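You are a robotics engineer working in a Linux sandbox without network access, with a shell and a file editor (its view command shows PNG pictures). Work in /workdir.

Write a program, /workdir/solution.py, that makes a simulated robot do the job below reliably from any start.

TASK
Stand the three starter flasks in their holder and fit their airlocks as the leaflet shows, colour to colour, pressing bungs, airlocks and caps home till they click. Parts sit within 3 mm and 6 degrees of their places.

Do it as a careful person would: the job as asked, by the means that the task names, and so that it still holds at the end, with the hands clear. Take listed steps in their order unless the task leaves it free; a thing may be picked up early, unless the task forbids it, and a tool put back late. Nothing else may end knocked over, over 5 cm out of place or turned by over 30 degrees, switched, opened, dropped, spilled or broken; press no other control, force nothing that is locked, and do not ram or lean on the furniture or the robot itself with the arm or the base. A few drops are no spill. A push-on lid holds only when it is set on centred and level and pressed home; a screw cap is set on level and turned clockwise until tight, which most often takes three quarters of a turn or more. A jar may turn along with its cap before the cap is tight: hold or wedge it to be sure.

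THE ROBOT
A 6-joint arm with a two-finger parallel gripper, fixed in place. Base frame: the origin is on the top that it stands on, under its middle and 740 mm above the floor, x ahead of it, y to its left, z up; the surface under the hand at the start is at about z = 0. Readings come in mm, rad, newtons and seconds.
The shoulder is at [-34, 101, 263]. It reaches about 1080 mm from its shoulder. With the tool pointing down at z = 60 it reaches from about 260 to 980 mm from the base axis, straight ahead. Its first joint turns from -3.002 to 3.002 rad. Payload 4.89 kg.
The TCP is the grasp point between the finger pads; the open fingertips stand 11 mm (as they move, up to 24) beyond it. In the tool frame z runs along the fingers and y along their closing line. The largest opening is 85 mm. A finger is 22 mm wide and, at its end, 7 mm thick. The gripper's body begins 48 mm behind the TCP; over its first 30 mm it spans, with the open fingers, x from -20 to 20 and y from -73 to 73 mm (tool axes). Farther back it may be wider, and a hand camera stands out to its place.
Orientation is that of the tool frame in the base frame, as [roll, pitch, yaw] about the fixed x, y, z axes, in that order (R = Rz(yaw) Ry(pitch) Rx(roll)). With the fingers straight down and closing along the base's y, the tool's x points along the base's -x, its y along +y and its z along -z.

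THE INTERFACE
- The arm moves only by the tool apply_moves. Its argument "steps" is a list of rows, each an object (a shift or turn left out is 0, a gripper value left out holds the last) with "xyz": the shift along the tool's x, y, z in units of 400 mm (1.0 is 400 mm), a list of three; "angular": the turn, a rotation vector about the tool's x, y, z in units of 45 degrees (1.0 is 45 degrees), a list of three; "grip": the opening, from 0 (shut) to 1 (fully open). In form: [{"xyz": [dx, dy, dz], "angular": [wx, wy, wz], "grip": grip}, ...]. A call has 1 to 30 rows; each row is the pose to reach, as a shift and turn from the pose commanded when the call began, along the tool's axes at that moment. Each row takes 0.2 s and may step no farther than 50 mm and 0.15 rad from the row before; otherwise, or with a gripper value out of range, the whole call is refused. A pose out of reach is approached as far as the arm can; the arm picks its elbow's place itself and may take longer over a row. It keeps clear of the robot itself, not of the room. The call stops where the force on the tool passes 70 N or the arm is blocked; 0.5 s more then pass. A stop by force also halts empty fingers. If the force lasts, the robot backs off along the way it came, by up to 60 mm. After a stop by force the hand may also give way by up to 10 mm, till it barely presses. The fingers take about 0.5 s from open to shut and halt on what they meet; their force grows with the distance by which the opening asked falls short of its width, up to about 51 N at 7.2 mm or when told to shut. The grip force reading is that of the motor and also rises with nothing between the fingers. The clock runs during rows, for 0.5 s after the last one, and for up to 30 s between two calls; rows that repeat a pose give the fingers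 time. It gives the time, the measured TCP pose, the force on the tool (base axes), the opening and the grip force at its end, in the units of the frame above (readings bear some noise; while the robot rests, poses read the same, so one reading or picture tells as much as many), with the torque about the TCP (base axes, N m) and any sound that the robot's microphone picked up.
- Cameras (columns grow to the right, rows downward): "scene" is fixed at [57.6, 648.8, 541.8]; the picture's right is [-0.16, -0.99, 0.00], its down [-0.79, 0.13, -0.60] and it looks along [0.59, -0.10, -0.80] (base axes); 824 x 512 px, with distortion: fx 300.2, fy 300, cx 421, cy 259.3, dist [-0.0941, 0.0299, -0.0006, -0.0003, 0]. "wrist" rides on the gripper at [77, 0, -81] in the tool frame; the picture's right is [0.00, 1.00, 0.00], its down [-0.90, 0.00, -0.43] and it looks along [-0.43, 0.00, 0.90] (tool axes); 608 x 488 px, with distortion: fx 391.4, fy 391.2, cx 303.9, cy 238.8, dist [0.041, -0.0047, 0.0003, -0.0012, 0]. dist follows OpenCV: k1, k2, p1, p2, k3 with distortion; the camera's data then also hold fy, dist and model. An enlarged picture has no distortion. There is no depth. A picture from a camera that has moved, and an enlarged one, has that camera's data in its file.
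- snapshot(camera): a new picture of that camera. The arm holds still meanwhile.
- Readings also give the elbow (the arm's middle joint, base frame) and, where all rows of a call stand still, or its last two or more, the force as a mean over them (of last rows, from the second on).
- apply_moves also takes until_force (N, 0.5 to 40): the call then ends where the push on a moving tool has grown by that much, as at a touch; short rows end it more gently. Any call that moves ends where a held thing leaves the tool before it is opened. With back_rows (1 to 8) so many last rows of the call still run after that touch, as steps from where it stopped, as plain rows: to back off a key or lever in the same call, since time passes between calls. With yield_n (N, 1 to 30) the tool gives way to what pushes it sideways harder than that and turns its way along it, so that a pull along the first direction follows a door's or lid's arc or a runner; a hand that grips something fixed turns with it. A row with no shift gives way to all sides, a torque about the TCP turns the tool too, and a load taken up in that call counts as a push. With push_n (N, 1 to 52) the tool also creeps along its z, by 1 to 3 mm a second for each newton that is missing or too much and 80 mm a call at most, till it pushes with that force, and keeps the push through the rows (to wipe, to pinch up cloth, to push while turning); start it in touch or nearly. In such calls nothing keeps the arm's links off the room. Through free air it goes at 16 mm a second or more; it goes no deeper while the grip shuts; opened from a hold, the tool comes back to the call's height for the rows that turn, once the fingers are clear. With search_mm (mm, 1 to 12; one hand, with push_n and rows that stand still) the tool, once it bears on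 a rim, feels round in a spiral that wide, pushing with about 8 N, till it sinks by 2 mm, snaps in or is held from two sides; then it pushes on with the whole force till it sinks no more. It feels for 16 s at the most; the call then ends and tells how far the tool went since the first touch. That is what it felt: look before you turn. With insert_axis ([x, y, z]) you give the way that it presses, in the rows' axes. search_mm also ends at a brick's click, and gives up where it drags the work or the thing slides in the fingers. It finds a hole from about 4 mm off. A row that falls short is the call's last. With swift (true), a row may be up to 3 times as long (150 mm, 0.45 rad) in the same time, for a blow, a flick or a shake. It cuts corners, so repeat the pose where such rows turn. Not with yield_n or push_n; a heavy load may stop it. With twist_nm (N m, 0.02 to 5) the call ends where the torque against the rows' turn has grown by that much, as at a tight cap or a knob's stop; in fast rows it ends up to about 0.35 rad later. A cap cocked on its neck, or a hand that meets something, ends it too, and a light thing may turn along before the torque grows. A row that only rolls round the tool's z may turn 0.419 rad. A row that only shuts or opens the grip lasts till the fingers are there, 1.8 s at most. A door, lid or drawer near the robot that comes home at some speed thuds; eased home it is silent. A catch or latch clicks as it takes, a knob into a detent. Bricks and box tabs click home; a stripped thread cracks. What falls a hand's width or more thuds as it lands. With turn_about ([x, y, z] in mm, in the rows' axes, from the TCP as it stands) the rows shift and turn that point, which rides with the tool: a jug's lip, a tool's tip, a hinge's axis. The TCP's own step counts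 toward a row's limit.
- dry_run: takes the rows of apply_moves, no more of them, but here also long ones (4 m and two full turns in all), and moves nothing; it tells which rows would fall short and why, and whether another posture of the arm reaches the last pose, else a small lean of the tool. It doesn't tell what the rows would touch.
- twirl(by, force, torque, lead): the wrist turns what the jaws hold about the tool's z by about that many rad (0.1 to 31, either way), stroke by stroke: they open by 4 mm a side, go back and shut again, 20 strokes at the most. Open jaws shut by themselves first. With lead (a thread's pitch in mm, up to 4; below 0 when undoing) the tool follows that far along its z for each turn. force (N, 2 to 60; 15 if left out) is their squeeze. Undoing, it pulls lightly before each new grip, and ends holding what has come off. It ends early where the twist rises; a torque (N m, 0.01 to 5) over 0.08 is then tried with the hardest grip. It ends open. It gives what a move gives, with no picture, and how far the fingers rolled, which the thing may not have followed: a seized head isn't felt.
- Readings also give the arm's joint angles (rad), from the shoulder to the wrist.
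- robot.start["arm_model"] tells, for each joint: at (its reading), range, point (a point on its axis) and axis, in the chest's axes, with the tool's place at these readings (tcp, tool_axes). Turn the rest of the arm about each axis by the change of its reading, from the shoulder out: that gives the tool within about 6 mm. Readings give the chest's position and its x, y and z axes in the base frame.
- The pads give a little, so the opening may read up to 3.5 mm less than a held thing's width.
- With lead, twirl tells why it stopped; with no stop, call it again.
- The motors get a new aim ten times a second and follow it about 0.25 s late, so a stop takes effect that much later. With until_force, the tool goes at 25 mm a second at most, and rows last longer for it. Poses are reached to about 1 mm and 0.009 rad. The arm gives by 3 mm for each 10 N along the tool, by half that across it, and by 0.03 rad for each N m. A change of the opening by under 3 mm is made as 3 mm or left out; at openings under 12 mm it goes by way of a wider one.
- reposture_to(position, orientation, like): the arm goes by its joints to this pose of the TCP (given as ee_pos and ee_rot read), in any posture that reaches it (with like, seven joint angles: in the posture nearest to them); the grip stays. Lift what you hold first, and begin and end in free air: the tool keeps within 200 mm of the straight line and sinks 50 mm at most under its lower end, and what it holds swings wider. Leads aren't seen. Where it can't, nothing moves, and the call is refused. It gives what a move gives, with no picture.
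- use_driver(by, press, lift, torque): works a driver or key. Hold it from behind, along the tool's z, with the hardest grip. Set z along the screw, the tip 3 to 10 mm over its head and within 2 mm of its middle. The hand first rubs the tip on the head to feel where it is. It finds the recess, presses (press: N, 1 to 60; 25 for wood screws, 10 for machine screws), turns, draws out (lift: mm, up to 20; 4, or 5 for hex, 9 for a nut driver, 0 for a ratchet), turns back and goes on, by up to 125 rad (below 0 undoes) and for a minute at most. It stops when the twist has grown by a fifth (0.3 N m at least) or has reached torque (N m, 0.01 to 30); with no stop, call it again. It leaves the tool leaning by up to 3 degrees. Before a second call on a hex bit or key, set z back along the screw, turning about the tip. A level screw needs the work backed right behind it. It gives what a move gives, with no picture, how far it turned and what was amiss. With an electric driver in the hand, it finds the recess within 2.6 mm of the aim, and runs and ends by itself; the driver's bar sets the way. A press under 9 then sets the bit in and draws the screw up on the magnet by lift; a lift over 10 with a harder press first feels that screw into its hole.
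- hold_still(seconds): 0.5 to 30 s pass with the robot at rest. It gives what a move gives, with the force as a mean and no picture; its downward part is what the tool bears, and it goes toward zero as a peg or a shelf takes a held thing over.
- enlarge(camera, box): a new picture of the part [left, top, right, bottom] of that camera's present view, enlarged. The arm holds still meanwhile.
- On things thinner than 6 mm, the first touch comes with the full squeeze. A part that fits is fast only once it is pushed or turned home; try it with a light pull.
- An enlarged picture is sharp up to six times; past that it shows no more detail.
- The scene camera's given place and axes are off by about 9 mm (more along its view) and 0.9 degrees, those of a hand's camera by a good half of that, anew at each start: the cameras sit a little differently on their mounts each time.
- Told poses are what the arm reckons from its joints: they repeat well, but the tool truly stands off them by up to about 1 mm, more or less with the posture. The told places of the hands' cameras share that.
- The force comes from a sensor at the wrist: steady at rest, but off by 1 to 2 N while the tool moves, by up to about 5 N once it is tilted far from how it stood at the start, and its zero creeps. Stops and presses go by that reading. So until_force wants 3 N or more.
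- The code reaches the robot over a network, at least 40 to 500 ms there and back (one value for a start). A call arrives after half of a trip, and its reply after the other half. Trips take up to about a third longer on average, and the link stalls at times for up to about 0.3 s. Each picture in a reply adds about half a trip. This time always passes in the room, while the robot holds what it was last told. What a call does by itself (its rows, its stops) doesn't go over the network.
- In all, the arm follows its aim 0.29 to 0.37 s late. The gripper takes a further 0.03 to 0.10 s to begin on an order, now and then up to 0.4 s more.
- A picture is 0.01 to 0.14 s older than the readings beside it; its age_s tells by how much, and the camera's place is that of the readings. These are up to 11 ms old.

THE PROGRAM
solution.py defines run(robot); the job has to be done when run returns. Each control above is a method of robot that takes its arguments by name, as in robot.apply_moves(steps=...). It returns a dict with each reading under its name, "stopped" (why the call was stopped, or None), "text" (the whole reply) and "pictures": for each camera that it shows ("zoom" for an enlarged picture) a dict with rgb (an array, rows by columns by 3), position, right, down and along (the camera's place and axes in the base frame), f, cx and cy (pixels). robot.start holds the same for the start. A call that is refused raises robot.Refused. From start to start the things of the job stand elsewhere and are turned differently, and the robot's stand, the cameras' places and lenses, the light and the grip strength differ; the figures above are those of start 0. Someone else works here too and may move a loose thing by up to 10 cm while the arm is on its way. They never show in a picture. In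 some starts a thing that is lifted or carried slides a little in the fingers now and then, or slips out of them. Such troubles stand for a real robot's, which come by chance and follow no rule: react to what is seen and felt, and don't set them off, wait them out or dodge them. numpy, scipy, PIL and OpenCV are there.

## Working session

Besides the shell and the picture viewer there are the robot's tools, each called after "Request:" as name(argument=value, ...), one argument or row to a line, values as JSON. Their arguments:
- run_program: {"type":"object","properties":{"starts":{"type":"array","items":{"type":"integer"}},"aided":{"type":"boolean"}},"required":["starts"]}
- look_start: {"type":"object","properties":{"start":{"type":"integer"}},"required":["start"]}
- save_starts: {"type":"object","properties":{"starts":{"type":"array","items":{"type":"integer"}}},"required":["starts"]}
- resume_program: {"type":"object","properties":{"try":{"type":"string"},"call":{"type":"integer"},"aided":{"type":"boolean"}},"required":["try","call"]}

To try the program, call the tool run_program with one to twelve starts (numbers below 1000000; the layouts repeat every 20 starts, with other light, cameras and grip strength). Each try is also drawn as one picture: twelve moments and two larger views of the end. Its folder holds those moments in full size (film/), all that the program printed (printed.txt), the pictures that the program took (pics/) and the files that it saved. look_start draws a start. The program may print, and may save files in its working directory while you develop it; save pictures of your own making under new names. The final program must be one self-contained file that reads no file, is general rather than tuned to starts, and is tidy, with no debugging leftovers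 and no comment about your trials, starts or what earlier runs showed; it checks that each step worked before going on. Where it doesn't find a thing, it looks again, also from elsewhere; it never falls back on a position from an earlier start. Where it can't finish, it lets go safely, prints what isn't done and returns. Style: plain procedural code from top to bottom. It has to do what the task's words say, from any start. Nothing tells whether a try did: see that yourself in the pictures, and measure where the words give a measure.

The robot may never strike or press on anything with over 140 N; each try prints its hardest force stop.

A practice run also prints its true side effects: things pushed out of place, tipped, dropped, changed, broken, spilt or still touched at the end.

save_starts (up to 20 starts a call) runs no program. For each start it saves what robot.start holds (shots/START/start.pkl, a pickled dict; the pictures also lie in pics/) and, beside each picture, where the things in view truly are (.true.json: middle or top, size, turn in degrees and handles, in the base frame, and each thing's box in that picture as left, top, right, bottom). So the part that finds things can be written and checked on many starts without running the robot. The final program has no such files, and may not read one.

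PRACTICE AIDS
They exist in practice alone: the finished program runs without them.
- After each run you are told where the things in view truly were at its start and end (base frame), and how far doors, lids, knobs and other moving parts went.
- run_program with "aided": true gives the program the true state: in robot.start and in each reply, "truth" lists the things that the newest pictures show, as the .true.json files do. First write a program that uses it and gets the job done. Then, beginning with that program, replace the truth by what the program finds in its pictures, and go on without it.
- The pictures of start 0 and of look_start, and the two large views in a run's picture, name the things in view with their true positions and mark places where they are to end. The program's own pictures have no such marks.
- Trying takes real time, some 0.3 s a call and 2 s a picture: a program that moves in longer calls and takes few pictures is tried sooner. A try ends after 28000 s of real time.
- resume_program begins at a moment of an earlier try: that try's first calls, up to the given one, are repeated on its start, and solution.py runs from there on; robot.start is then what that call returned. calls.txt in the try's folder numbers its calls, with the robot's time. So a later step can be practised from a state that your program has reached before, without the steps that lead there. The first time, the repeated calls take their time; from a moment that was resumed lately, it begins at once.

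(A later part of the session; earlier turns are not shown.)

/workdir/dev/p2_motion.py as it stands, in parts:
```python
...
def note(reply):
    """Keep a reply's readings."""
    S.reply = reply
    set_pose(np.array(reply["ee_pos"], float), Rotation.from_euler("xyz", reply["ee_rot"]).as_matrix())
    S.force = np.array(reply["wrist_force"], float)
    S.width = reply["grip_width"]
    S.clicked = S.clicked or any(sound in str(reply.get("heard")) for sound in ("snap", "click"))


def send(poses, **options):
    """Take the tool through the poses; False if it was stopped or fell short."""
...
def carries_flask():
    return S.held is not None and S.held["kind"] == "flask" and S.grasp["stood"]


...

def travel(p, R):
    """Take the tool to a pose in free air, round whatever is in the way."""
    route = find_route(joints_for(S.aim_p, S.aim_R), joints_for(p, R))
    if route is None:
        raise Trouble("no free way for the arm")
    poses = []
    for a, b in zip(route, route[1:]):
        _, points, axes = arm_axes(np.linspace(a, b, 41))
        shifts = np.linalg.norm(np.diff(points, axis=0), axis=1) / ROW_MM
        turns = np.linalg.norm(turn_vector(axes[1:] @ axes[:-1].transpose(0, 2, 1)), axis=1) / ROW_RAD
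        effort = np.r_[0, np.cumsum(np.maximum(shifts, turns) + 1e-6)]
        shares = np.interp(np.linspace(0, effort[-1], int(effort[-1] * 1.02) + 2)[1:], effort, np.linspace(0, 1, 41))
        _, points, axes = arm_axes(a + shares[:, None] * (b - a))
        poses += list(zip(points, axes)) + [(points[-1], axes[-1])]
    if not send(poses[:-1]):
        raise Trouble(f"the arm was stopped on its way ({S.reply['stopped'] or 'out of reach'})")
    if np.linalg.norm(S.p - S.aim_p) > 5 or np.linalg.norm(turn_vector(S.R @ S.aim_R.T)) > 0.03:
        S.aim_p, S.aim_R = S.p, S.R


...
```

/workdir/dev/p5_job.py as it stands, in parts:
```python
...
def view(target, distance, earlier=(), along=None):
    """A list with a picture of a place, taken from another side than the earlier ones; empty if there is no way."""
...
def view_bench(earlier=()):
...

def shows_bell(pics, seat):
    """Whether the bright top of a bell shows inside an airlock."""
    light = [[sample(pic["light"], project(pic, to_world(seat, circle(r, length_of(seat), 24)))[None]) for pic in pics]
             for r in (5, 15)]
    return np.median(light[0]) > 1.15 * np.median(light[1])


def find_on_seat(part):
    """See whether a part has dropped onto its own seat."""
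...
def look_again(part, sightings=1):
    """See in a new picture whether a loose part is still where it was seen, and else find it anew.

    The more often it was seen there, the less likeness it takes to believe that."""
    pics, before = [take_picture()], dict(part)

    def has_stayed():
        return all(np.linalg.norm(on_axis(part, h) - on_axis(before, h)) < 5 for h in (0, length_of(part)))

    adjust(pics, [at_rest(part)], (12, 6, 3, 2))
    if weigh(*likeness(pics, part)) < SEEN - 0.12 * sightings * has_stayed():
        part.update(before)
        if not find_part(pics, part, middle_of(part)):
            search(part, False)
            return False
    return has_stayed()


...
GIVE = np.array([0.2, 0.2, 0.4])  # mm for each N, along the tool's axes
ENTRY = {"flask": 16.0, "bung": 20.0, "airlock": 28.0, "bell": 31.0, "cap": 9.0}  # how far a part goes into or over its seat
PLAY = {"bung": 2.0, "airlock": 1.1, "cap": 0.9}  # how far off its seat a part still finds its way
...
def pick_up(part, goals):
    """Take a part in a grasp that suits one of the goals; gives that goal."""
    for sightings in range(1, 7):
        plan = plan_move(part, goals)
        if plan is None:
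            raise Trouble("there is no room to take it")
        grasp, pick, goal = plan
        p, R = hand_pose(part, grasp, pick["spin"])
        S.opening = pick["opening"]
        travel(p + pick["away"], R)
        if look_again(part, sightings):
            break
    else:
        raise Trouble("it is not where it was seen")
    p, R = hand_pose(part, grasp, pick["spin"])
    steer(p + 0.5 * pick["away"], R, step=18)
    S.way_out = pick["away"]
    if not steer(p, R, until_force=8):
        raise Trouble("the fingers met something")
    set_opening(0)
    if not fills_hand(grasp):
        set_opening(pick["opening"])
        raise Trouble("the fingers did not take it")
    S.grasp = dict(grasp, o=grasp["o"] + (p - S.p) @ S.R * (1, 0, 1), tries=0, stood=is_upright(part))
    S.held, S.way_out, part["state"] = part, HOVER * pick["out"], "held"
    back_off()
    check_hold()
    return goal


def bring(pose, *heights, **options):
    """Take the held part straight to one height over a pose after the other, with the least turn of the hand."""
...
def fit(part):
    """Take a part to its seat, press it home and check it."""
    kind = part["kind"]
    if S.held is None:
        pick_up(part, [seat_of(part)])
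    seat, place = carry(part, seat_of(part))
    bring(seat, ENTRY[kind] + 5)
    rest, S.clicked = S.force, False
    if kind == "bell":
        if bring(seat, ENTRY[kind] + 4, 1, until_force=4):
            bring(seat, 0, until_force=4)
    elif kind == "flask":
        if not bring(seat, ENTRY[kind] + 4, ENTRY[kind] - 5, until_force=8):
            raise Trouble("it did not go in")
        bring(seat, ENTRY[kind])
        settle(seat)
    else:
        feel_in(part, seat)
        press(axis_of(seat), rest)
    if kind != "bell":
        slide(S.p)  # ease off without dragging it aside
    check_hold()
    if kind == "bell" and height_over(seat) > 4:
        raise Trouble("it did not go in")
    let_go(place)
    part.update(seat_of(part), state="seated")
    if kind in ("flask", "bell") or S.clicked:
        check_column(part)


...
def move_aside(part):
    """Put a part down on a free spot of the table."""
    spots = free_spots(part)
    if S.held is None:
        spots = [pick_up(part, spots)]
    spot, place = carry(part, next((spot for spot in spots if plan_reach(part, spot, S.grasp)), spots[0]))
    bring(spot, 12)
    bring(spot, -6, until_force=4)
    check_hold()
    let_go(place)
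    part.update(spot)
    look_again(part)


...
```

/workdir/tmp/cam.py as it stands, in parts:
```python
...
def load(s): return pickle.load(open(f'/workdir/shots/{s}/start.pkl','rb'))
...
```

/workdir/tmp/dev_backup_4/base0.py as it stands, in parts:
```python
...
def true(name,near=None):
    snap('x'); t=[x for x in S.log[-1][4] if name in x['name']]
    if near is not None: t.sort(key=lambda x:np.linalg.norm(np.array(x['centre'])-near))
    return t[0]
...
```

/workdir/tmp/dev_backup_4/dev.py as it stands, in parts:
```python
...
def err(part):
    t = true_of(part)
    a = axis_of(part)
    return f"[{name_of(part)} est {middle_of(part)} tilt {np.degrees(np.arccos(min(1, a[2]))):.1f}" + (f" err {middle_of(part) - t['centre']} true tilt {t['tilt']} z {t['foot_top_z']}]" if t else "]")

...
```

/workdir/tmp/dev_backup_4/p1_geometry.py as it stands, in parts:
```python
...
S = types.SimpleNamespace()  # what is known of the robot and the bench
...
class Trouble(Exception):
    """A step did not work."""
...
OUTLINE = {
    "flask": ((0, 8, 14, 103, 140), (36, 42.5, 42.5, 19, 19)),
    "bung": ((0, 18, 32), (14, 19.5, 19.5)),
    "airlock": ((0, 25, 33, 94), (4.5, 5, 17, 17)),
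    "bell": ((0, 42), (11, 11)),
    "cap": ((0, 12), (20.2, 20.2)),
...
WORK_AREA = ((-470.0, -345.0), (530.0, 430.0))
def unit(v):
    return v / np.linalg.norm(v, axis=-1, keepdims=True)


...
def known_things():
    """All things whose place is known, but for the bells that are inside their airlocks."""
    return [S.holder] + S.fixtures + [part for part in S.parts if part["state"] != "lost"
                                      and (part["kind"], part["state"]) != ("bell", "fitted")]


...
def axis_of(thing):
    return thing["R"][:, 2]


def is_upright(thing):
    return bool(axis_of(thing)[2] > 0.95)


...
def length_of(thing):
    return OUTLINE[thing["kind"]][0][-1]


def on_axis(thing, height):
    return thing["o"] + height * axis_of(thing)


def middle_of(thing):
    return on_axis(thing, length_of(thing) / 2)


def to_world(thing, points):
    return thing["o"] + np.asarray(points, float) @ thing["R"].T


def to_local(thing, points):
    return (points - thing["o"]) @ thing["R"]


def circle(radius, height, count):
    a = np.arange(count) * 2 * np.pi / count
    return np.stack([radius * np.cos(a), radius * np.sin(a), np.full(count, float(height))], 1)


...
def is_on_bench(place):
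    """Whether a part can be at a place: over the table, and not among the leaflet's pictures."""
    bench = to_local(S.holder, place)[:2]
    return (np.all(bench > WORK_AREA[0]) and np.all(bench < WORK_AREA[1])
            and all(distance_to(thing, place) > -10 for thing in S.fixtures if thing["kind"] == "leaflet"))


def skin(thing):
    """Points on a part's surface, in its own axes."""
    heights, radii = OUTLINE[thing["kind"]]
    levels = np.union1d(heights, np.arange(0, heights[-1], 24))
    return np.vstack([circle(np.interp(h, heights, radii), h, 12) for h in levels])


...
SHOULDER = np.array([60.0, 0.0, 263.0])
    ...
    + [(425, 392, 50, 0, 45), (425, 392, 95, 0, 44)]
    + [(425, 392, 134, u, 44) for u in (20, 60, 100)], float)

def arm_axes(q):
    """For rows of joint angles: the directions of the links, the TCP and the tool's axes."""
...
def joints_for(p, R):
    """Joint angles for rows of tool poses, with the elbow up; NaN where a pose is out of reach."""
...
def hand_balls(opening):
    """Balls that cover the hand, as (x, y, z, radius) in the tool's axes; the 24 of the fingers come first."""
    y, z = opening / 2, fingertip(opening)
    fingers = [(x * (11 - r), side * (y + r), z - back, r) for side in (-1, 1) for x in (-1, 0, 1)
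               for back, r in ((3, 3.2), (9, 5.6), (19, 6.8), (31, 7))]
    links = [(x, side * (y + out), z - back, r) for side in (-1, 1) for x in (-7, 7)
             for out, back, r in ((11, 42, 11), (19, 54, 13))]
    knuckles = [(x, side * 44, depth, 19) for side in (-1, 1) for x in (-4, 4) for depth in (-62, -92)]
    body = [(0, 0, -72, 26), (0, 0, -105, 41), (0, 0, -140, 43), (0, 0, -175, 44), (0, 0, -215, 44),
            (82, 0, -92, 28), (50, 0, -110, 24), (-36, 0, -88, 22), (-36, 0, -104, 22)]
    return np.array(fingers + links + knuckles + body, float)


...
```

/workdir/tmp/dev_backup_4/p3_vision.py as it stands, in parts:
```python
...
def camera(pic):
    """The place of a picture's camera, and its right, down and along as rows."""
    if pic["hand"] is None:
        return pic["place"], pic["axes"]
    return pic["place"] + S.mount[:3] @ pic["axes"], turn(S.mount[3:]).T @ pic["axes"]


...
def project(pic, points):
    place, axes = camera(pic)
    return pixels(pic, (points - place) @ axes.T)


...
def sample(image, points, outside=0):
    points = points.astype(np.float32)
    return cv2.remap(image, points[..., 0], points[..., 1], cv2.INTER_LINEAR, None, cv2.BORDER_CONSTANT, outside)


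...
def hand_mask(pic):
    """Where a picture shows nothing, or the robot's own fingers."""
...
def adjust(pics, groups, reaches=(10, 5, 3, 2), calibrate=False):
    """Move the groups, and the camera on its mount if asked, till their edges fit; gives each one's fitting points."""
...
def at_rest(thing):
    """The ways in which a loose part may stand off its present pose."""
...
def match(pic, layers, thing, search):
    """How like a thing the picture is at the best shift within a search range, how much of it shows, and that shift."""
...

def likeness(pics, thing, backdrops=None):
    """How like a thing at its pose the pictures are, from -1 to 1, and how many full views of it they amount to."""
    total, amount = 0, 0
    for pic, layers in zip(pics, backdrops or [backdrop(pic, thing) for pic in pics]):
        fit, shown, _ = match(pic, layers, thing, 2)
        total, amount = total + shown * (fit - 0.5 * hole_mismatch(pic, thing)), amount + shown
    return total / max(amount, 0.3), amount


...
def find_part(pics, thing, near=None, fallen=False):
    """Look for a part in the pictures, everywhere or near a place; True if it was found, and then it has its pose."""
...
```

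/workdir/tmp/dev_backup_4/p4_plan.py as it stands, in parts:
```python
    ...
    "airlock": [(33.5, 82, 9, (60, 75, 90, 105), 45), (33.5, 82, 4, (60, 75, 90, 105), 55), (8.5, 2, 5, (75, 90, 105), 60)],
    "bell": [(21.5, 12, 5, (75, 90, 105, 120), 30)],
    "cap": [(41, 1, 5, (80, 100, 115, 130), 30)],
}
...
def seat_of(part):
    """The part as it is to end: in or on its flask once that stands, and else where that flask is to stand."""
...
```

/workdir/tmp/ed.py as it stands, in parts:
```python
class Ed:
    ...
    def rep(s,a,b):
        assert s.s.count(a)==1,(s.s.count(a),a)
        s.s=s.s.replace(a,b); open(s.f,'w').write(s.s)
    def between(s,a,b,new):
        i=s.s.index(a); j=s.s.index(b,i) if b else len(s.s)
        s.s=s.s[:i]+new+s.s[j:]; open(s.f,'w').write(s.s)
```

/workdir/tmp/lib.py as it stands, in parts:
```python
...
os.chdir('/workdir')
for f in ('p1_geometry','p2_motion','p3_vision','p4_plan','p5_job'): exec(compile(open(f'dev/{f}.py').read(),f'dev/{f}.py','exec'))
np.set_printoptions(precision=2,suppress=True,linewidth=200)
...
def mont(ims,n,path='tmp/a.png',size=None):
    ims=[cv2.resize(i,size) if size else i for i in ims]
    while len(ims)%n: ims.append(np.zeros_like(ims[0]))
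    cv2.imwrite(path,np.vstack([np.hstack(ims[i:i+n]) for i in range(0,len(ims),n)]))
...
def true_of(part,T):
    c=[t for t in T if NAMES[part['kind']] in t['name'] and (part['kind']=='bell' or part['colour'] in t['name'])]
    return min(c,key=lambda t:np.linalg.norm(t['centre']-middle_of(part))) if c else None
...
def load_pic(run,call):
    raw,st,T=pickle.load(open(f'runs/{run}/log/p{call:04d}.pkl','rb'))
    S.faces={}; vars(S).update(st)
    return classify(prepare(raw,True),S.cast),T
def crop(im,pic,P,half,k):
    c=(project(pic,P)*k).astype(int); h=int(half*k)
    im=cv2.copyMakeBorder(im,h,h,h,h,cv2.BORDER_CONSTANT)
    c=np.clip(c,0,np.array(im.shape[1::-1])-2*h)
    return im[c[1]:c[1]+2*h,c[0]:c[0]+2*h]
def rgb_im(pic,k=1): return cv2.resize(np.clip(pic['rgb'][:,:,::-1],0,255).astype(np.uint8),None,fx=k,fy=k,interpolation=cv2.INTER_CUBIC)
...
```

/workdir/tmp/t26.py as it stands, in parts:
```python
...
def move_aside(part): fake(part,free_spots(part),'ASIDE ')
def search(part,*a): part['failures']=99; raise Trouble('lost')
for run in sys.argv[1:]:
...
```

```bash
cd /workdir; cat > tmp/t65.py <<'E'
exec(open('/workdir/tmp/lib.py').read())
import glob,re
out=[]
for run in sorted(glob.glob('runs/06[123]_*')+glob.glob('runs/051_*')+glob.glob('runs/043_*')):
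    run=run[5:]
    P={};leant=set();N={}
    for l in open(f'runs/{run}/full.txt'):
        m=re.match(r'    (\d+) t[\d.]+ n(\d+) .*? p \[(.*?)\]',l)
        if m: P[int(m.group(1))]=np.array(m.group(3).split(),float); N[int(m.group(1))]=int(m.group(2))
        m=re.match(r'  LEANT (\d+)',l)
        if m: leant.add(int(m.group(1)))
    for f in sorted(glob.glob(f'runs/{run}/log/p*.pkl')):
        c=int(f[-8:-4]); raw,st,T=pickle.load(open(f,'rb')); vars(S).update(st)
        if not S.parts: continue
        best={}
        for k in (1,2,3):
            if c+k not in P or N[c+k]>4: break
            q=joints_for(P[c+k],S.R)[None]
            if not np.isfinite(q).all(): continue
            up,fore,side,wr=arm_axes(q)[0][0]; W=SHOULDER+425*up+392*fore
            for th in known_things():
                if th is S.held or th['kind'] in('holder','stand','leaflet'): continue
                pts=to_world(th,skin(th))
                for nm,a,b in (('fore',W-392*fore+7*side,W+7*side),('w1',W+134*side-20*wr,W+134*side+100*wr),('w2',W+134*side+100*wr,W+134*side+100*wr-20*S.R[:,2]),('w0',W-10*side,W+134*side)):
                    t=np.clip((pts-a)@(b-a)/((b-a)@(b-a)),0,1); d=np.linalg.norm(pts-a-t[:,None]*(b-a),axis=1); i=d.argmin()
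                    if nm not in best or d[i]<best[nm][0]: best[nm]=(d[i].round(),round(t[i],2),th['kind'][:4],c+k)
        if best: out.append((run,best,any(c+k in leant for k in (0,1,2,3))))
    if leant: print(run,'leant at',sorted(leant))
pickle.dump(out,open('tmp/t65.pkl','wb'))
for o in out:
    if o[2]: print('LEANT',o)
for nm in ('fore','w1','w2','w0'):
    print(nm)
    for o in sorted(out,key=lambda o:o[1][nm][0])[:6]: print('  ',o[0],o[1][nm],o[2])
E
python tmp/t65.py 2>&1 | sed 's/np.float64//g'
```

```text
051_start53 leant at [179, 180, 181]
061_start77 leant at [157, 158]
063_start107 leant at [24]
LEANT ('051_start53', {'fore': ((64.0), (1.0), 'airl', 179), 'w1': ((155.0), (0.86), 'airl', 179), 'w2': ((156.0), (0.0), 'airl', 179), 'w0': ((56.0), (0.0), 'airl', 179)}, True)
LEANT ('061_start77', {'fore': ((68.0), (1.0), 'bung', 157), 'w1': ((131.0), (1.0), 'airl', 157), 'w2': ((131.0), (0.0), 'airl', 157), 'w0': ((66.0), (0.0), 'bung', 157)}, True)
LEANT ('063_start107', {'fore': ((99.0), (1.0), 'flas', 25), 'w1': ((42.0), (0.0), 'flas', 24), 'w2': ((141.0), (0.0), 'flas', 24), 'w0': ((55.0), (1.0), 'flas', 25)}, True)
fore
   051_start53 ((64.0), (1.0), 'airl', 179) True
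   043_start28 ((66.0), (1.0), 'cap', 277) False
   051_start48 ((66.0), (1.0), 'cap', 295) False
   061_start77 ((68.0), (1.0), 'bung', 157) True
   043_start37 ((69.0), (1.0), 'bung', 173) False
   061_start76 ((70.0), (0.84), 'airl', 243) False
w1
   063_start107 ((42.0), (0.0), 'flas', 24) True
   061_start72 ((45.0), (0.0), 'cap', 261) False
   062_start92 ((46.0), (0.0), 'cap', 264) False
   043_start32 ((47.0), (0.0), 'cap', 257) False
   043_start29 ((59.0), (0.0), 'flas', 67) False
   043_start36 ((59.0), (0.0), 'cap', 273) False
w2
   043_start36 ((68.0), (0.0), 'airl', 161) False
   061_start76 ((69.0), (0.0), 'airl', 164) False
   061_start66 ((88.0), (0.01), 'airl', 336) False
   062_start89 ((94.0), (0.0), 'airl', 175) False
   061_start69 ((96.0), (0.0), 'airl', 317) False
   062_start81 ((98.0), (0.0), 'airl', 219) False
w0
   043_start28 ((54.0), (0.0), 'cap', 276) False
   051_start48 ((55.0), (0.0), 'cap', 295) False
   063_start107 ((55.0), (1.0), 'flas', 25) True
   051_start53 ((56.0), (0.0), 'airl', 179) True
   061_start72 ((58.0), (1.0), 'cap', 260) False
   062_start92 ((59.0), (1.0), 'cap', 263) False
```

```bash
cd /workdir; cat > tmp/t66.py <<'E'
exec(open('/workdir/tmp/lib.py').read())
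import glob
ims=[]
for run in ('063_start100','063_start116','063_start107'):
    for f in sorted(glob.glob(f'runs/{run}/log/p*.pkl')):
        c=int(f[-8:-4]); raw,st,T=pickle.load(open(f,'rb'))
        for t in T:
            if ('cap' in t['name'] or 'bell' in t['name']) and t['tilt']==180 and t['centre'][2]<30:
                pic,T=load_pic(run,c); P=np.array(t['centre']); d=np.linalg.norm(camera(pic)[0]-P); uv=project(pic,P)
                if not(30<uv[0]<578 and 30<uv[1]<440): continue
                half=int(30*391/d); im=cv2.resize(crop(rgb_im(pic,3),pic,P,half,3),(160,160))
                cv2.putText(im,f'{run[-3:]}:{c} {d:.0f}',(2,12),0,0.4,(255,255,255),1); ims.append(im)
print(len(ims)); mont(ims[:48],8)
E
python tmp/t66.py
```

```text
31
```

View /workdir/tmp/a.png

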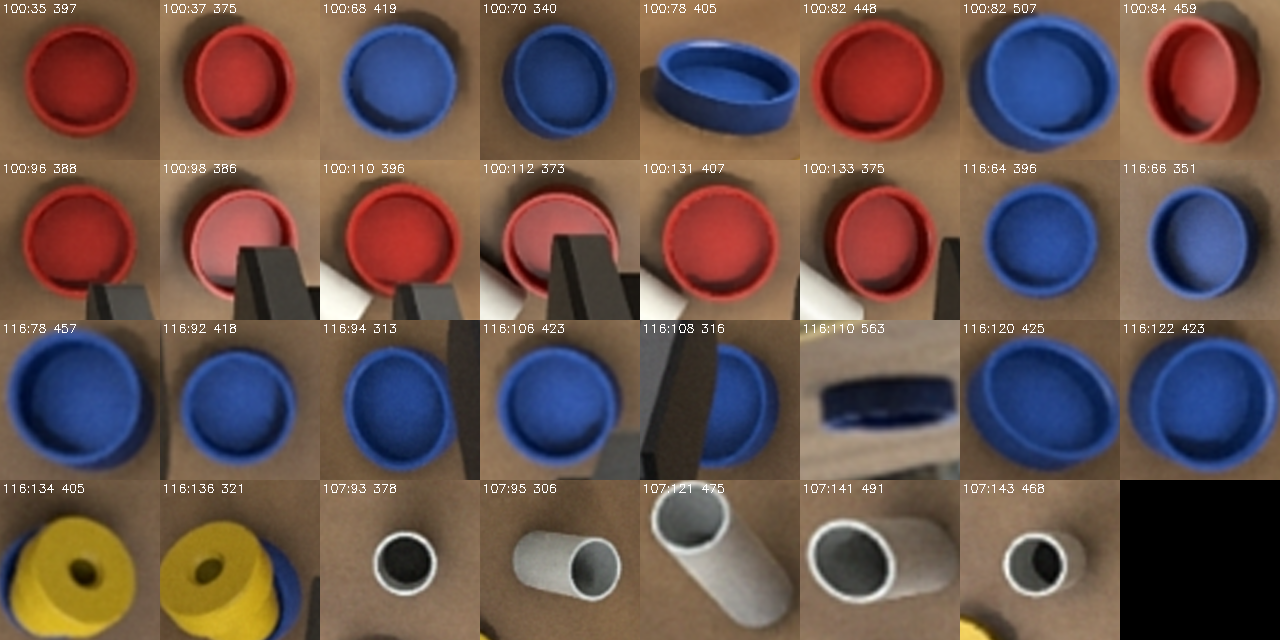

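```bash
cd /workdir; cat > tmp/t67.py <<'E'
exec(open('/workdir/tmp/lib.py').read())
import glob
def hollowness(pic,part):
    facing=(camera(pic)[0]-middle_of(part))@axis_of(part)>0
    end,radius=length_of(part)*facing,OUTLINE[part['kind']][1][0]
    rings=np.array([to_world(part,circle(r,end,24)) for r in radius-np.arange(0,8,0.5)])
    flat=project(pic,rings)
    light=sample(pic['light'],flat)
    hidden=sample(hand_mask(pic).astype(np.float32),flat,1).max()
    return np.percentile(light[7:].min(0)/(light[2:7].max(0)+1),25),hidden
rows=[];ims=[]
for run in sorted(glob.glob('runs/063_*'))+sorted(glob.glob('runs/062_*')):
    run=run[5:]
    for f in sorted(glob.glob(f'runs/{run}/log/p*.pkl')):
        c=int(f[-8:-4]); raw,st,T=pickle.load(open(f,'rb'))
        if not st['parts']: continue
        pic=None
        for k,part in enumerate(st['parts']):
            if part['kind'] not in('cap','bell') or part['state'] not in('loose','lost'): continue
            if pic is None: pic,T=load_pic(run,c)
            part=S.parts[k]
            d=np.linalg.norm(camera(pic)[0]-middle_of(part)); uv=project(pic,middle_of(part))
            if d>430 or not(30<uv[0]<578 and 30<uv[1]<440): continue
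            t=true_of(part,T)
            if t is None or np.linalg.norm(t['centre']-middle_of(part))>4: continue
            ang=np.degrees(np.arccos(abs(unit(camera(pic)[0]-middle_of(part))@axis_of(part))))
            if ang>58: continue
            if run.startswith('062') and d>200: continue
            adjust([pic],[at_rest(part)],(4,2))
            h,hid=hollowness(pic,part)
            if hid>0: continue
            im=cv2.resize(crop(rgb_im(pic,3),pic,middle_of(part),int(30*391/d),3),(128,128))
            cv2.putText(im,f'{h:.2f} {ang:.0f} {d:.0f}',(2,12),0,0.4,(255,255,255),1)
            rows.append((part['kind'],t['tilt'],h,ang,d,run,c,im))
pickle.dump(rows,open('tmp/t67.pkl','wb'))
for k in('cap','bell'):
    for tl in (0,90,180):
        for near in (1,0):
            v=sorted(r[2] for r in rows if r[0]==k and r[1]==tl and (r[4]<200)==near)
            if v: print(k,tl,'near' if near else 'far',len(v),np.round(v[:8],2),np.round(v[-5:],2))
sel=sorted([r for r in rows if r[1]==90],key=lambda r:r[2])[:20]+sorted([r for r in rows if r[1]==0 and r[0]=='cap'],key=lambda r:r[2])[:10]+sorted([r for r in rows if r[1]==0 and r[0]=='bell'],key=lambda r:r[2])[:10]
mont([r[7] for r in sel],10)
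E
python tmp/t67.py
```

```text
cap 0 near 58 [0.88 0.93 0.93 0.94 0.94 0.94 0.95 0.97] [0.99 0.99 0.99 0.99 0.99]
cap 0 far 82 [0.88 0.95 0.96 0.97 0.98 0.98 0.98 0.98] [1. 1. 1. 1. 1.]
cap 180 far 5 [0.54 0.58 0.6  0.83 0.89] [0.54 0.58 0.6  0.83 0.89]
bell 0 near 30 [0.89 0.91 0.93 0.94 0.96 0.96 0.96 0.96] [0.99 0.99 0.99 0.99 0.99]
bell 0 far 44 [0.93 0.95 0.95 0.96 0.96 0.96 0.96 0.97] [0.99 0.99 0.99 0.99 1.01]
bell 90 near 1 [0.79] [0.79]
bell 90 far 13 [0.53 0.59 0.68 0.69 0.7  0.72 0.74 0.75] [0.76 0.77 0.77 0.81 0.85]
```

View /workdir/tmp/a.png

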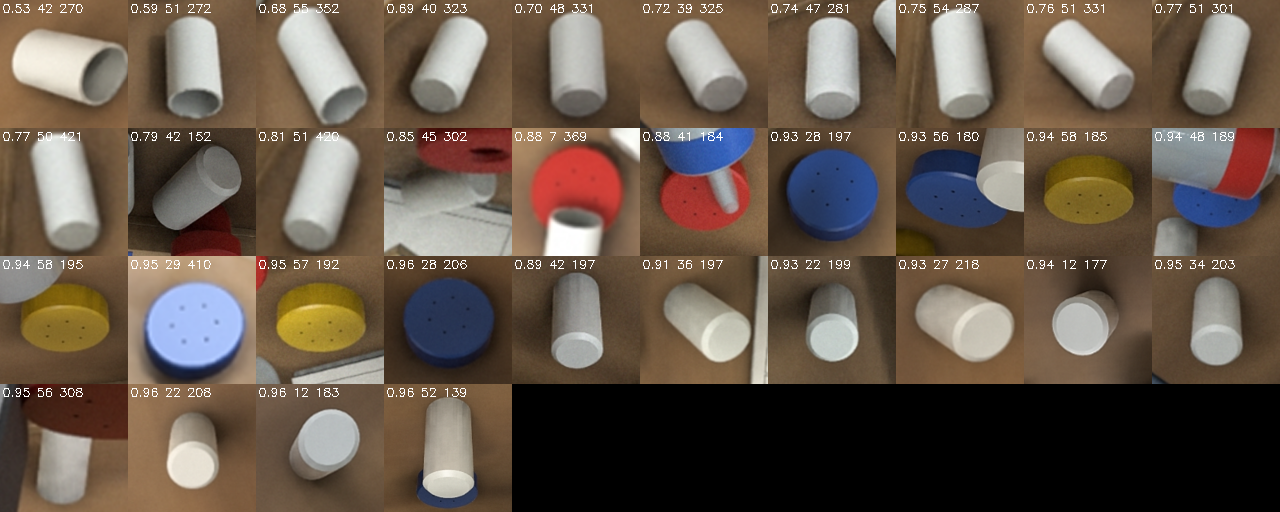

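```bash
cd /workdir; sed -i 's/return np.percentile(light\[7:\].min(0)\/(light\[2:7\].max(0)+1),25),hidden/ra=light[7:].min(0)\/(light[:7].max(0)+1); global F; F=(np.percentile(ra,[25,50,75]).round(2),round(float(np.percentile(light[7:],10)\/np.percentile(light[7:],90)),2)); return np.percentile(ra,50),hidden/; s/rows.append((part\[.kind.\],t\[.tilt.\],h,ang,d,run,c,im))/rows.append((part["kind"],t["tilt"],h,ang,d,run,c,im,F))/; s/if hid>0: continue/if hid>0 and t["tilt"]==0: continue/; s/if d>430/if d>520/' tmp/t67.py; echo 'for r in sorted([r for r in rows if r[1]>0],key=lambda r:(r[0],r[1],r[2])): print(r[0],r[1],round(r[3]),round(r[4]),r[8])' >> tmp/t67.py; sed -i 's/^sel=.*/sel=sorted([r for r in rows if r[1]>0],key=lambda r:(r[0],r[1],r[2]))/' tmp/t67.py; python tmp/t67.py
```

```text
cap 0 near 58 [0.95 0.95 0.97 0.98 0.98 0.98 0.98 0.98] [1. 1. 1. 1. 1.]
cap 0 far 126 [0.97 0.99 0.99 0.99 0.99 0.99 0.99 0.99] [1.01 1.01 1.01 1.01 1.01]
cap 180 far 18 [0.52 0.57 0.58 0.62 0.62 0.62 0.66 0.67] [0.89 0.89 0.91 0.92 0.98]
bell 0 near 30 [0.96 0.97 0.97 0.98 0.98 0.98 0.98 0.99] [0.99 0.99 0.99 0.99 1.  ]
bell 0 far 65 [0.96 0.98 0.99 0.99 0.99 0.99 0.99 0.99] [1.01 1.01 1.01 1.01 1.02]
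bell 90 near 1 [0.96] [0.96]
bell 90 far 24 [0.71 0.74 0.74 0.79 0.79 0.84 0.85 0.93] [0.99 1.   1.   1.   1.02]
bell 180 far 3 [0.26 0.36 0.57] [0.26 0.36 0.57]
bell 90 51 272 (array([0.53, 0.71, 0.85]), 0.56)
bell 90 50 510 (array([0.63, 0.74, 0.77]), 0.67)
bell 90 42 270 (array([0.42, 0.74, 0.92]), 0.57)
bell 90 55 352 (array([0.55, 0.79, 0.93]), 0.7)
bell 90 41 274 (array([0.44, 0.79, 0.86]), 0.6)
bell 90 55 455 (array([0.67, 0.84, 0.96]), 0.83)
bell 90 57 512 (array([0.71, 0.85, 1.  ]), 0.8)
bell 90 39 325 (array([0.72, 0.93, 1.01]), 0.86)
bell 90 45 302 (array([0.85, 0.94, 0.96]), 0.73)
bell 90 48 331 (array([0.68, 0.95, 1.01]), 0.86)
bell 90 47 281 (array([0.74, 0.96, 1.  ]), 0.78)
bell 90 58 473 (array([0.72, 0.96, 1.02]), 0.85)
bell 90 50 477 (array([0.79, 0.96, 0.99]), 0.77)
bell 90 42 152 (array([0.79, 0.96, 1.  ]), 0.93)
bell 90 57 502 (array([0.79, 0.97, 1.02]), 0.8)
bell 90 43 485 (array([0.7 , 0.97, 1.01]), 0.83)
bell 90 51 331 (array([0.76, 0.97, 1.02]), 0.88)
bell 90 42 265 (array([0.97, 0.98, 0.99]), 0.35)
bell 90 50 421 (array([0.77, 0.98, 1.04]), 0.91)
bell 90 40 323 (array([0.69, 0.98, 1.02]), 0.87)
bell 90 51 301 (array([0.77, 0.99, 1.03]), 0.86)
bell 90 54 287 (array([0.75, 1.  , 1.04]), 0.88)
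bell 90 51 420 (array([0.81, 1.  , 1.04]), 0.88)
bell 90 50 460 (array([0.74, 1.  , 1.02]), 0.85)
bell 90 57 283 (array([0.98, 1.02, 1.12]), 0.78)
bell 180 25 490 (array([0.24, 0.26, 0.38]), 0.5)
bell 180 12 468 (array([0.18, 0.36, 0.38]), 0.21)
bell 180 39 474 (array([0.51, 0.57, 0.65]), 0.6)
cap 180 45 459 (array([0.43, 0.52, 0.88]), 0.35)
cap 180 30 457 (array([0.44, 0.57, 0.85]), 0.38)
cap 180 29 375 (array([0.4 , 0.58, 0.88]), 0.39)
cap 180 27 313 (array([0.55, 0.62, 0.7 ]), 0.56)
cap 180 37 507 (array([0.54, 0.62, 0.88]), 0.52)
cap 180 37 424 (array([0.54, 0.62, 0.8 ]), 0.45)
cap 180 39 425 (array([0.6 , 0.66, 0.81]), 0.65)
cap 180 18 418 (array([0.53, 0.67, 0.83]), 0.48)
cap 180 25 449 (array([0.57, 0.68, 0.84]), 0.59)
cap 180 20 423 (array([0.52, 0.7 , 0.87]), 0.45)
cap 180 10 388 (array([0.73, 0.76, 0.82]), 0.71)
cap 180 14 395 (array([0.68, 0.77, 0.87]), 0.65)
cap 180 1 407 (array([0.56, 0.8 , 0.87]), 0.55)
cap 180 22 373 (array([0.47, 0.89, 0.94]), 0.33)
cap 180 28 316 (array([0.71, 0.89, 0.96]), 0.4)
cap 180 26 386 (array([0.64, 0.91, 0.94]), 0.33)
cap 180 31 321 (array([0.81, 0.92, 0.99]), 0.37)
cap 180 11 405 (array([0.85, 0.98, 1.  ]), 0.63)
```

View /workdir/tmp/a.png

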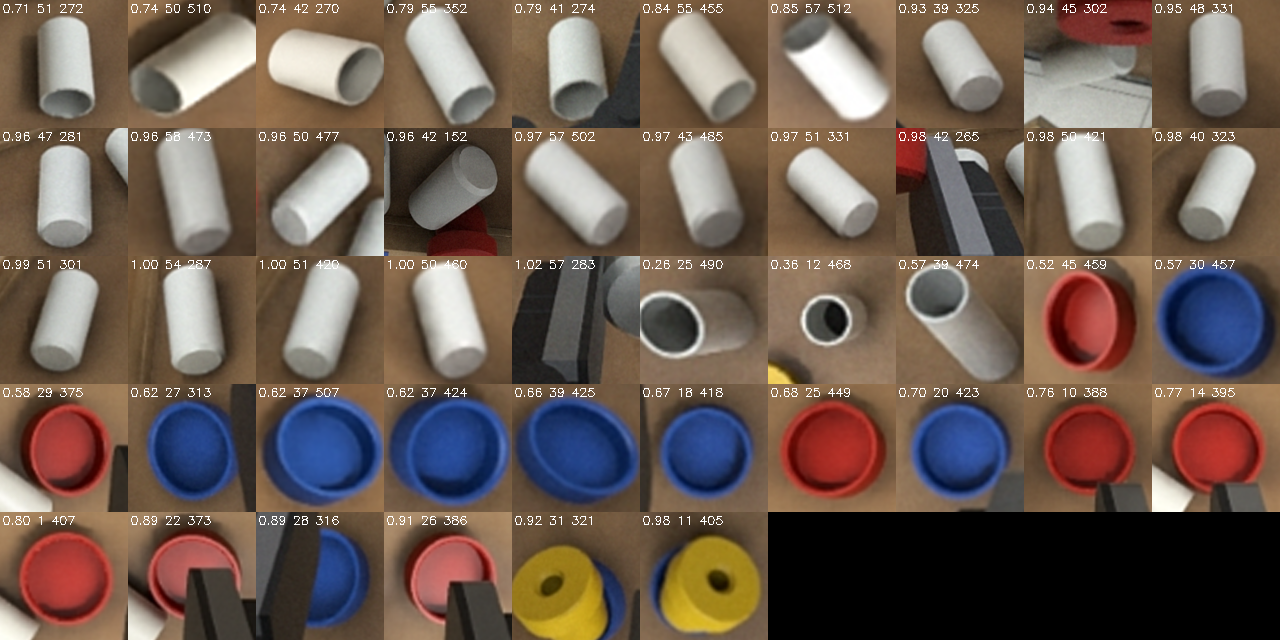

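```bash
cd /workdir; python - <<'E'
import json,glob
for t in json.load(open(glob.glob('/workdir/shots/2/pics/000_scene.true.json')[0])):
    if isinstance(t,dict) and 'flask' in t.get('name',''): print(t)
E
python - <<'E'
exec(open('/workdir/tmp/ed.py').read())
e=Ed('p1_geometry')
e.rep('''def to_world(thing, points):''','''def turned_round(thing):
    """The same thing with its ends exchanged."""
    return dict(thing, o=on_axis(thing, length_of(thing)), R=thing["R"] * (1, -1, -1))


def to_world(thing, points):''')
e.rep('''    """Whether a part can be at a place: over the table, and not among the leaflet's pictures."""
    bench = to_local(S.holder, place)[:2]
    return (np.all(bench > WORK_AREA[0]) and np.all(bench < WORK_AREA[1])
''','''    """Whether a part can be at a place: over the table, and not in the robot's foot or among the leaflet's pictures."""
    bench = to_local(S.holder, place)[:2]
    return (np.all(bench > WORK_AREA[0]) and np.all(bench < WORK_AREA[1]) and np.linalg.norm(place[:2]) > 135
''')
e.rep("[(425, 392, 134, u, 44) for u in (20, 60, 100)]","[(425, 392, 134, u, 45) for u in (-20, 20, 60, 100)]")
e.rep("(0, 0, -215, 44),\n","(0, 0, -215, 44), (0, 0, -262, 45),\n")
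e=Ed('p2_motion')
e.rep('''    S.width = reply["grip_width"]
''','''    S.width, S.joints = reply["grip_width"], np.delete(reply["joint angles"], 2)
''')
e.rep('''S.grasp["stood"]''','''is_upright(S.grasp["origin"])''')
e.rep('''def travel(p, R):
    """Take the tool to a pose in free air, round whatever is in the way."""
''','''def take_working_posture():
    """Swing an arm that stands in another posture, as with its wrist turned over, off the wall and bring it round there."""
    ahead, away = arm_axes(S.joints[None])[1][0] - SHOULDER, to_world(S.holder, (0, -150, 0)) - SHOULDER
    swing = np.arctan2(np.cross(ahead, away)[2], ahead[:2] @ away[:2])
    _, points, axes = arm_axes(S.joints + np.linspace(0, swing, int(abs(swing) / 0.05) + 2)[:, None] * (1, 0, 0, 0, 0, 0))
    send(list(zip(points, axes)))
    q = np.array([np.arctan2(away[1], away[0]) - 0.27, 0, np.pi / 2, np.pi / 2, np.pi / 2, 0])
    _, (p,), (R,) = arm_axes(q[None])
    try:
        note(S.robot.reposture_to(position=p.tolist(), orientation=Rotation.from_matrix(R).as_euler("xyz").tolist(),
                                  like=np.insert(q, 2, 0).tolist()))
    except S.robot.Refused as refusal:
        raise Trouble(f"the arm could not take its working posture ({refusal})")
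    S.aim_p, S.aim_R = S.p, S.R


def travel(p, R):
    """Take the tool to a pose in free air, round whatever is in the way."""
    if abs(S.joints - joints_for(S.p, S.R)).max() > 1:
        take_working_posture()
''')
e=Ed('p3_vision')
e.rep('''def likeness(''','''def tell_ends(pic, part):
    """A bell or a cap looks much the same either way round, but its hollow end is darker inside the rim than on it."""
    toward = unit(camera(pic)[0] - middle_of(part)) @ axis_of(part)
    if part["kind"] in ("bell", "cap") and abs(toward) > 0.6:
        radii = OUTLINE[part["kind"]][1][0] - np.arange(0, 8, 0.5)
        rings = project(pic, to_world(part, [circle(r, length_of(part) * (toward > 0), 24) for r in radii]))
        light, hidden = sample(pic["light"], rings), sample(hand_mask(pic).astype(np.float32), rings, 1)
        evenness = np.median(light[7:].min(0) / (light[:7].max(0) + 1))
        if hidden.mean() < 0.1 and (evenness < 0.86 if toward > 0 else evenness > 0.89):
            part.update(turned_round(part))


def likeness(''')
e=Ed('p4_plan')
e.rep('''    "bell": [(21.5, 12, 5, (75, 90, 105, 120), 30)],
    "cap": [(41, 1, 5, (80, 100, 115, 130), 30)],''','''    "bell": [(21.5, 12, 5, (75, 90, 105, 120, 135), 30)],
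    "cap": [(41, -15, 7, (120, 135), 30)],''')
e=Ed('p5_job')
e.between('def search(','def shows_bell','''def look_along(part):
    """See which way round a bell or a cap lies, from one of its ends."""
    if part["kind"] in ("bell", "cap") and abs(axis_of(part)[2]) < 0.5:
        for pic in view(middle_of(part), 280, along=axis_of(part)):
            adjust([pic], [at_rest(part)], (10, 5, 3, 2))
            tell_ends(pic, part)


def search(part, fallen=True):
    """Look for a part round the place where it was, on its seat if it was over that, and then all over the bench."""
    last, part["state"] = middle_of(part), "lost"
    pics = []
    for distance in (400, 340, 440):
        pics += view(last * (1, 1, 0), distance, pics)
        if len(pics) > 1 and find_part(pics, part, last, fallen):
            break
    else:
        over_seat = np.linalg.norm(to_local(seat_of(part), last)[:2]) < 50
        if not (over_seat and find_on_seat(part) or find_part(view_bench(pics) + pics, part, None, True)):
            raise Trouble("it was not found")
    look_along(part)


''')
e.rep('''        if not find_part(pics, part, middle_of(part)):
            search(part, False)
            return False
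    return has_stayed()''','''        fallen = part["kind"] != "airlock" and not is_upright(part)
        if fallen or not find_part(pics, part, middle_of(part)):
            search(part, fallen)
            return False
    tell_ends(pics[0], part)
    return has_stayed()''')
e.rep('''tries=0, stood=is_upright(part))''','''tries=0, origin=dict(part))''')
e.rep('''    """Put a part down on a free spot of the table."""''','''    """Put a part down on a free spot of the table, or else back where it was taken from."""''')
e.rep('''S.grasp)), spots[0]))''','''S.grasp)), S.grasp["origin"]))''')
e.rep('''    part.update(spot)
    look_again(part)
''','''    part.update(spot, failures=part["failures"])
    look_again(part)
    look_along(part)
''')
e.rep('''    bring(seat, ENTRY[kind] + 5)
    rest, S.clicked = S.force, False
    if kind == "bell":
        if bring(seat, ENTRY[kind] + 4, 1, until_force=4):
            bring(seat, 0, until_force=4)
''','''    bring(seat_of(part), ENTRY[kind] + 5)
    rest, S.clicked = S.force, False
    if kind == "bell":
        for pose, heights in ((seat_of(part), (ENTRY[kind] + 4, 40)), (seat, [1]), (seat, [0])):
            if not bring(pose, *heights, until_force=4):
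                break
''')
e.rep('"bell": 31.0, "cap": 9.0}','"bell": 60.0, "cap": 9.0}')
E
sed -i 's/np.arccos(min(1, a\[2\]))/np.arccos(np.clip(a[2], -1, 1))/' dev/dev.py; grep -n "ENTRY" dev/p*.py | cut -c1-170; cat tmp/t26.py
```

```text
dev/p5_job.py:117:        part.update(seat, o=on_axis(seat, ENTRY[part["kind"]] / 2), state="seated")
dev/p5_job.py:170:ENTRY = {"flask": 16.0, "bung": 20.0, "airlock": 28.0, "bell": 60.0, "cap": 9.0}  # how far a part goes into or over its seat
dev/p5_job.py:264:    entry, play = ENTRY[part["kind"]], PLAY[part["kind"]]
dev/p5_job.py:334:    bring(seat_of(part), ENTRY[kind] + 5)
dev/p5_job.py:337:        for pose, heights in ((seat_of(part), (ENTRY[kind] + 4, 40)), (seat, [1]), (seat, [0])):
dev/p5_job.py:341:        if not bring(seat, ENTRY[kind] + 4, ENTRY[kind] - 5, until_force=8):
dev/p5_job.py:343:        bring(seat, ENTRY[kind])
# planning-only walk through the job from a run's first checkpoint
exec(open('/workdir/tmp/lib.py').read())
import glob
def fake(part,goals,tag):
    plan=plan_move(part,goals)
    if plan is None: raise Trouble('no plan')
    g,pick,goal=plan; pose=release_pose(g,goal); place=plan_reach(part,pose,g)
    p,R=hand_pose(part,g,pick['spin']); S.opening=S.width=pick['opening']
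    r1=find_route(joints_for(S.aim_p,S.aim_R),joints_for(p+pick['away'],R))
    S.held,S.grasp,part['state']=part,dict(g,stood=is_upright(part)),'held'; S.opening=0; S.width=g['width']
    p2,R2=hand_pose(pose,g,place['spin'])
    r2=find_route(joints_for(p+HOVER*pick['out'],R),joints_for(p2+HOVER*place['out'],R2))
    S.held=S.grasp=None; S.aim_p,S.aim_R=p2+place['away'],R2; S.p,S.R=S.aim_p,S.aim_R
    part.update(goal)
    tot=g['cost']+pick['cost']+place['cost']
    out.append(f"{tag}{part['colour'][0]}{part['kind'][:2]} {tot:.0f}"+(f"({g['lowest']},{np.degrees(np.arctan2(-g['R'][0,2],-g['R'][2,2])):.0f}:{g['cost']:.0f}+{pick['cost']:.0f}+{place['cost']:.0f})" if tot>50 else '')+(' NOROUTE1' if r1 is None else '')+(' NOROUTE2' if r2 is None else ''))
def fit(part): fake(part,[seat_of(part)],'')
def move_aside(part): fake(part,free_spots(part),'ASIDE ')
def search(part,*a): part['failures']=99; raise Trouble('lost')
for run in sys.argv[1:]:
    fs=sorted(glob.glob(f'runs/{run}/log/c*.pkl'))
    if not fs: continue
    S.faces={}; vars(S).update(pickle.load(open(fs[0],'rb'))); S.keep_out=BENCH_GEAR; S.doubt=0
    for p in S.parts: p['failures']=0
    out=[]; t=time.time(); work(); print(run,f'{time.time()-t:.0f}s',', '.join(out))
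```

```bash
cd /workdir; sed -i 's/stood=is_upright(part)/origin=dict(part)/' tmp/t26.py; python - <<'E'
exec(open('/workdir/tmp/lib.py').read())
import glob
f=sorted(glob.glob('runs/061_start62/log/c*.pkl'))[0]; st=pickle.load(open(f,'rb'))
print([(p['colour'],p['o']) for p in st['parts'] if p['kind']=='flask'])
E
ls -d runs/06[12]_* runs/051_* | sed 's/runs\///' | awk '{n=$0; sub(/.*start/,"",n); if(!(n%20 in a)){a[n%20]=1; print}}' > tmp/lay.txt; wc -l tmp/lay.txt; (python tmp/t26.py $(head -9 tmp/lay.txt) > tmp/o1.txt 2>&1 &  python tmp/t26.py $(tail -n +10 tmp/lay.txt) 043_start25 043_start28 043_start38 > tmp/o2.txt 2>&1; wait); cat tmp/o1.txt tmp/o2.txt | sed -E 's/(ASIDE )?[ryb](fl|bu|ai|be|ca) [0-9]+(, |$)//g'
```

```text
[('red', array([ 478.64, -273.08,    0.  ])), ('yellow', array([ 280.51, -335.82,   -0.  ])), ('blue', array([491.59, 122.36,  43.6 ]))]
20 tmp/lay.txt
051_start40 16s ASIDE bai 62(58,-105:25+35+2), 
051_start41 18s 
051_start43 19s 
051_start44 16s bai 188(58,90:25+115+48), 
051_start45 13s yai 132(44,-105:20+97+14), 
051_start46 22s ASIDE rai 55(58,-90:25+30+0), 
051_start48 12s rai 69(52,-90:0+56+13), 
051_start50 14s ASIDE rai 98(82,-90:45+53+0), 
bell: there is no room to take it
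bell: lost
051_start53 19s bai 88(58,105:25+36+27), rai 86(38,75:8+45+33), 
051_start55 18s ASIDE yai 52(58,-90:25+27+0), 
051_start58 12s 
051_start59 18s ASIDE bai 57(58,-105:25+30+2), 
blue flask: there is no room to take it
blue flask: lost
061_start62 15s 
061_start67 16s 
061_start69 17s bfl 66(113,45:12+48+6), rai 74(52,90:0+15+59), bai 51(66,90:8+26+17), 
061_start71 17s 
061_start72 16s yai 88(58,-120:25+30+33), 
061_start74 21s ASIDE rai 54(58,-105:25+26+2), bai 164(58,-90:25+127+13), 
061_start76 18s 
061_start77 20s yai 128(58,-105:25+89+14), rai 54(66,-75:8+36+10), 
043_start28 15s rai 65(52,-90:0+52+13), 
```

```bash
cd /workdir; grep -h -o '"name": "blue taped flask"[^}]*' shots/{2,22,42,62,82,102}/pics/000_scene.true.json | cut -c1-200; python -c "
import json
d=json.load(open('/workdir/shots/22/pics/000_scene.true.json')); print(str(d)[:900])"; grep -v '^    ' runs/061_start62/full.txt | grep -i "blue flask" | cut -c1-200 | head -30; cat tmp/o2.txt | tail -4 | cut -c1-300
```

```text
"name": "blue taped flask", "centre": [125.0, -193.0, 71.0], "size": [85.0, 85.0, 140.0], "yaw": 178.0, "tilt": 0, "foot_top_z": [1.0, 141.0], "box": [310, 265, 353, 323]
"name": "blue taped flask", "centre": [125.0, -193.0, 71.0], "size": [85.0, 85.0, 140.0], "yaw": 178.0, "tilt": 0, "foot_top_z": [1.0, 141.0], "box": [307, 224, 348, 282]
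"name": "blue taped flask", "centre": [125.0, -193.0, 71.0], "size": [85.0, 85.0, 140.0], "yaw": 178.0, "tilt": 0, "foot_top_z": [1.0, 141.0], "box": [73, 381, 162, 457]
"name": "blue taped flask", "centre": [125.0, -193.0, 71.0], "size": [85.0, 85.0, 140.0], "yaw": 178.0, "tilt": 0, "foot_top_z": [1.0, 141.0], "box": [263, 286, 315, 372]
"name": "blue taped flask", "centre": [125.0, -193.0, 71.0], "size": [85.0, 85.0, 140.0], "yaw": 178.0, "tilt": 0, "foot_top_z": [1.0, 141.0], "box": [306, 206, 353, 266]
"name": "blue taped flask", "centre": [125.0, -193.0, 71.0], "size": [85.0, 85.0, 140.0], "yaw": 178.0, "tilt": 0, "foot_top_z": [1.0, 141.0], "box": [212, 430, 280, 490]
{'time_s': 0.0, 'things': [{'name': 'red taped flask', 'centre': [479.0, -273.0, 70.0], 'size': [85.0, 85.0, 140.0], 'yaw': -174.0, 'tilt': 0, 'foot_top_z': [0.0, 140.0], 'box': [461, 274, 502, 335]}, {'name': 'white airlock bell', 'centre': [843.0, -72.0, 21.0], 'size': [22.0, 21.0, 42.0], 'yaw': -59.0, 'tilt': 0, 'foot_top_z': [0.0, 42.0], 'box': [627, 247, 644, 264]}, {'name': 'yellow taped flask', 'centre': [281.0, -335.0, 70.0], 'size': [85.0, 85.0, 140.0], 'yaw': 48.0, 'tilt': 0, 'foot_top_z': [0.0, 140.0], 'box': [363, 291, 404, 351]}, {'name': 'white airlock bell', 'centre': [486.0, 51.0, 21.0], 'size': [22.0, 21.0, 42.0], 'yaw': 51.0, 'tilt': 0, 'foot_top_z': [0.0, 42.0], 'box': [484, 195, 495, 212]}, {'name': 'blue taped flask', 'centre': [125.0, -193.0, 71.0], 'size': [85.0, 85.0, 140.0], 'yaw': 178.0, 'tilt': 0, 'foot_top_z': [1.0, 141.0], 'box': [307, 224, 348, 282]}, {'name
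survey [ 439.6 -143.5    0. ] [-3.6  1.2 -3.9] [-0.1  0.1 -0.2] ['leaflet', 'stand'] lost ['blue flask']
  SEARCH blue flask 32
  RECOVER blue flask 50 [ 268.  -287.3  374.7] 85.3
  SEARCH blue flask 50
  plan: none for blue flask
  plan: none for blue flask
  plan: none for blue flask
  plan: none for blue flask
  plan: none for blue flask
  RECOVER blue flask 94 [ 399.3 -383.5  126.9] 39.5
  SEARCH blue flask 94
  plan: none for blue flask
  plan: none for blue flask
  plan: none for blue flask
  RECOVER blue flask 100 [490.8 -37.  255.2] 39.5
  SEARCH blue flask 100
  plan: none for blue flask
  plan: none for blue flask
  plan: none for blue flask
  RECOVER blue flask 104 [451.2 100.2 185.3] 39.5
061_start74 21s ASIDE rai 54(58,-105:25+26+2), bfl 19, yfl 7, rfl 6, bbu 6, ybu 1, rbu 6, bai 164(58,-90:25+127+13), yai 12, rai 13, bbe 0, ybe 24, rbe 18, bca 2, yca 3, rca 6
061_start76 18s bfl 6, yfl 7, rfl 6, bbu 18, ybu 1, rbu 7, bai 36, yai 47, rai 21, bbe 0, ybe 20, rbe 15, bca 13, yca 6, rca 6
061_start77 20s bfl 19, yfl 10, rfl 6, bbu 10, ybu 1, rbu 0, bai 19, yai 128(58,-105:25+89+14), rai 54(66,-75:8+36+10), bbe 0, ybe 18, rbe 0, bca 13, yca 3, rca 11
043_start28 15s bfl 11, yfl 7, rfl 6, bbu 0, ybu 12, rbu 0, bai 13, yai 25, rai 65(52,-90:0+52+13), bbe 0, ybe 1, rbe 23, bca 6, yca 3, rca 27
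```

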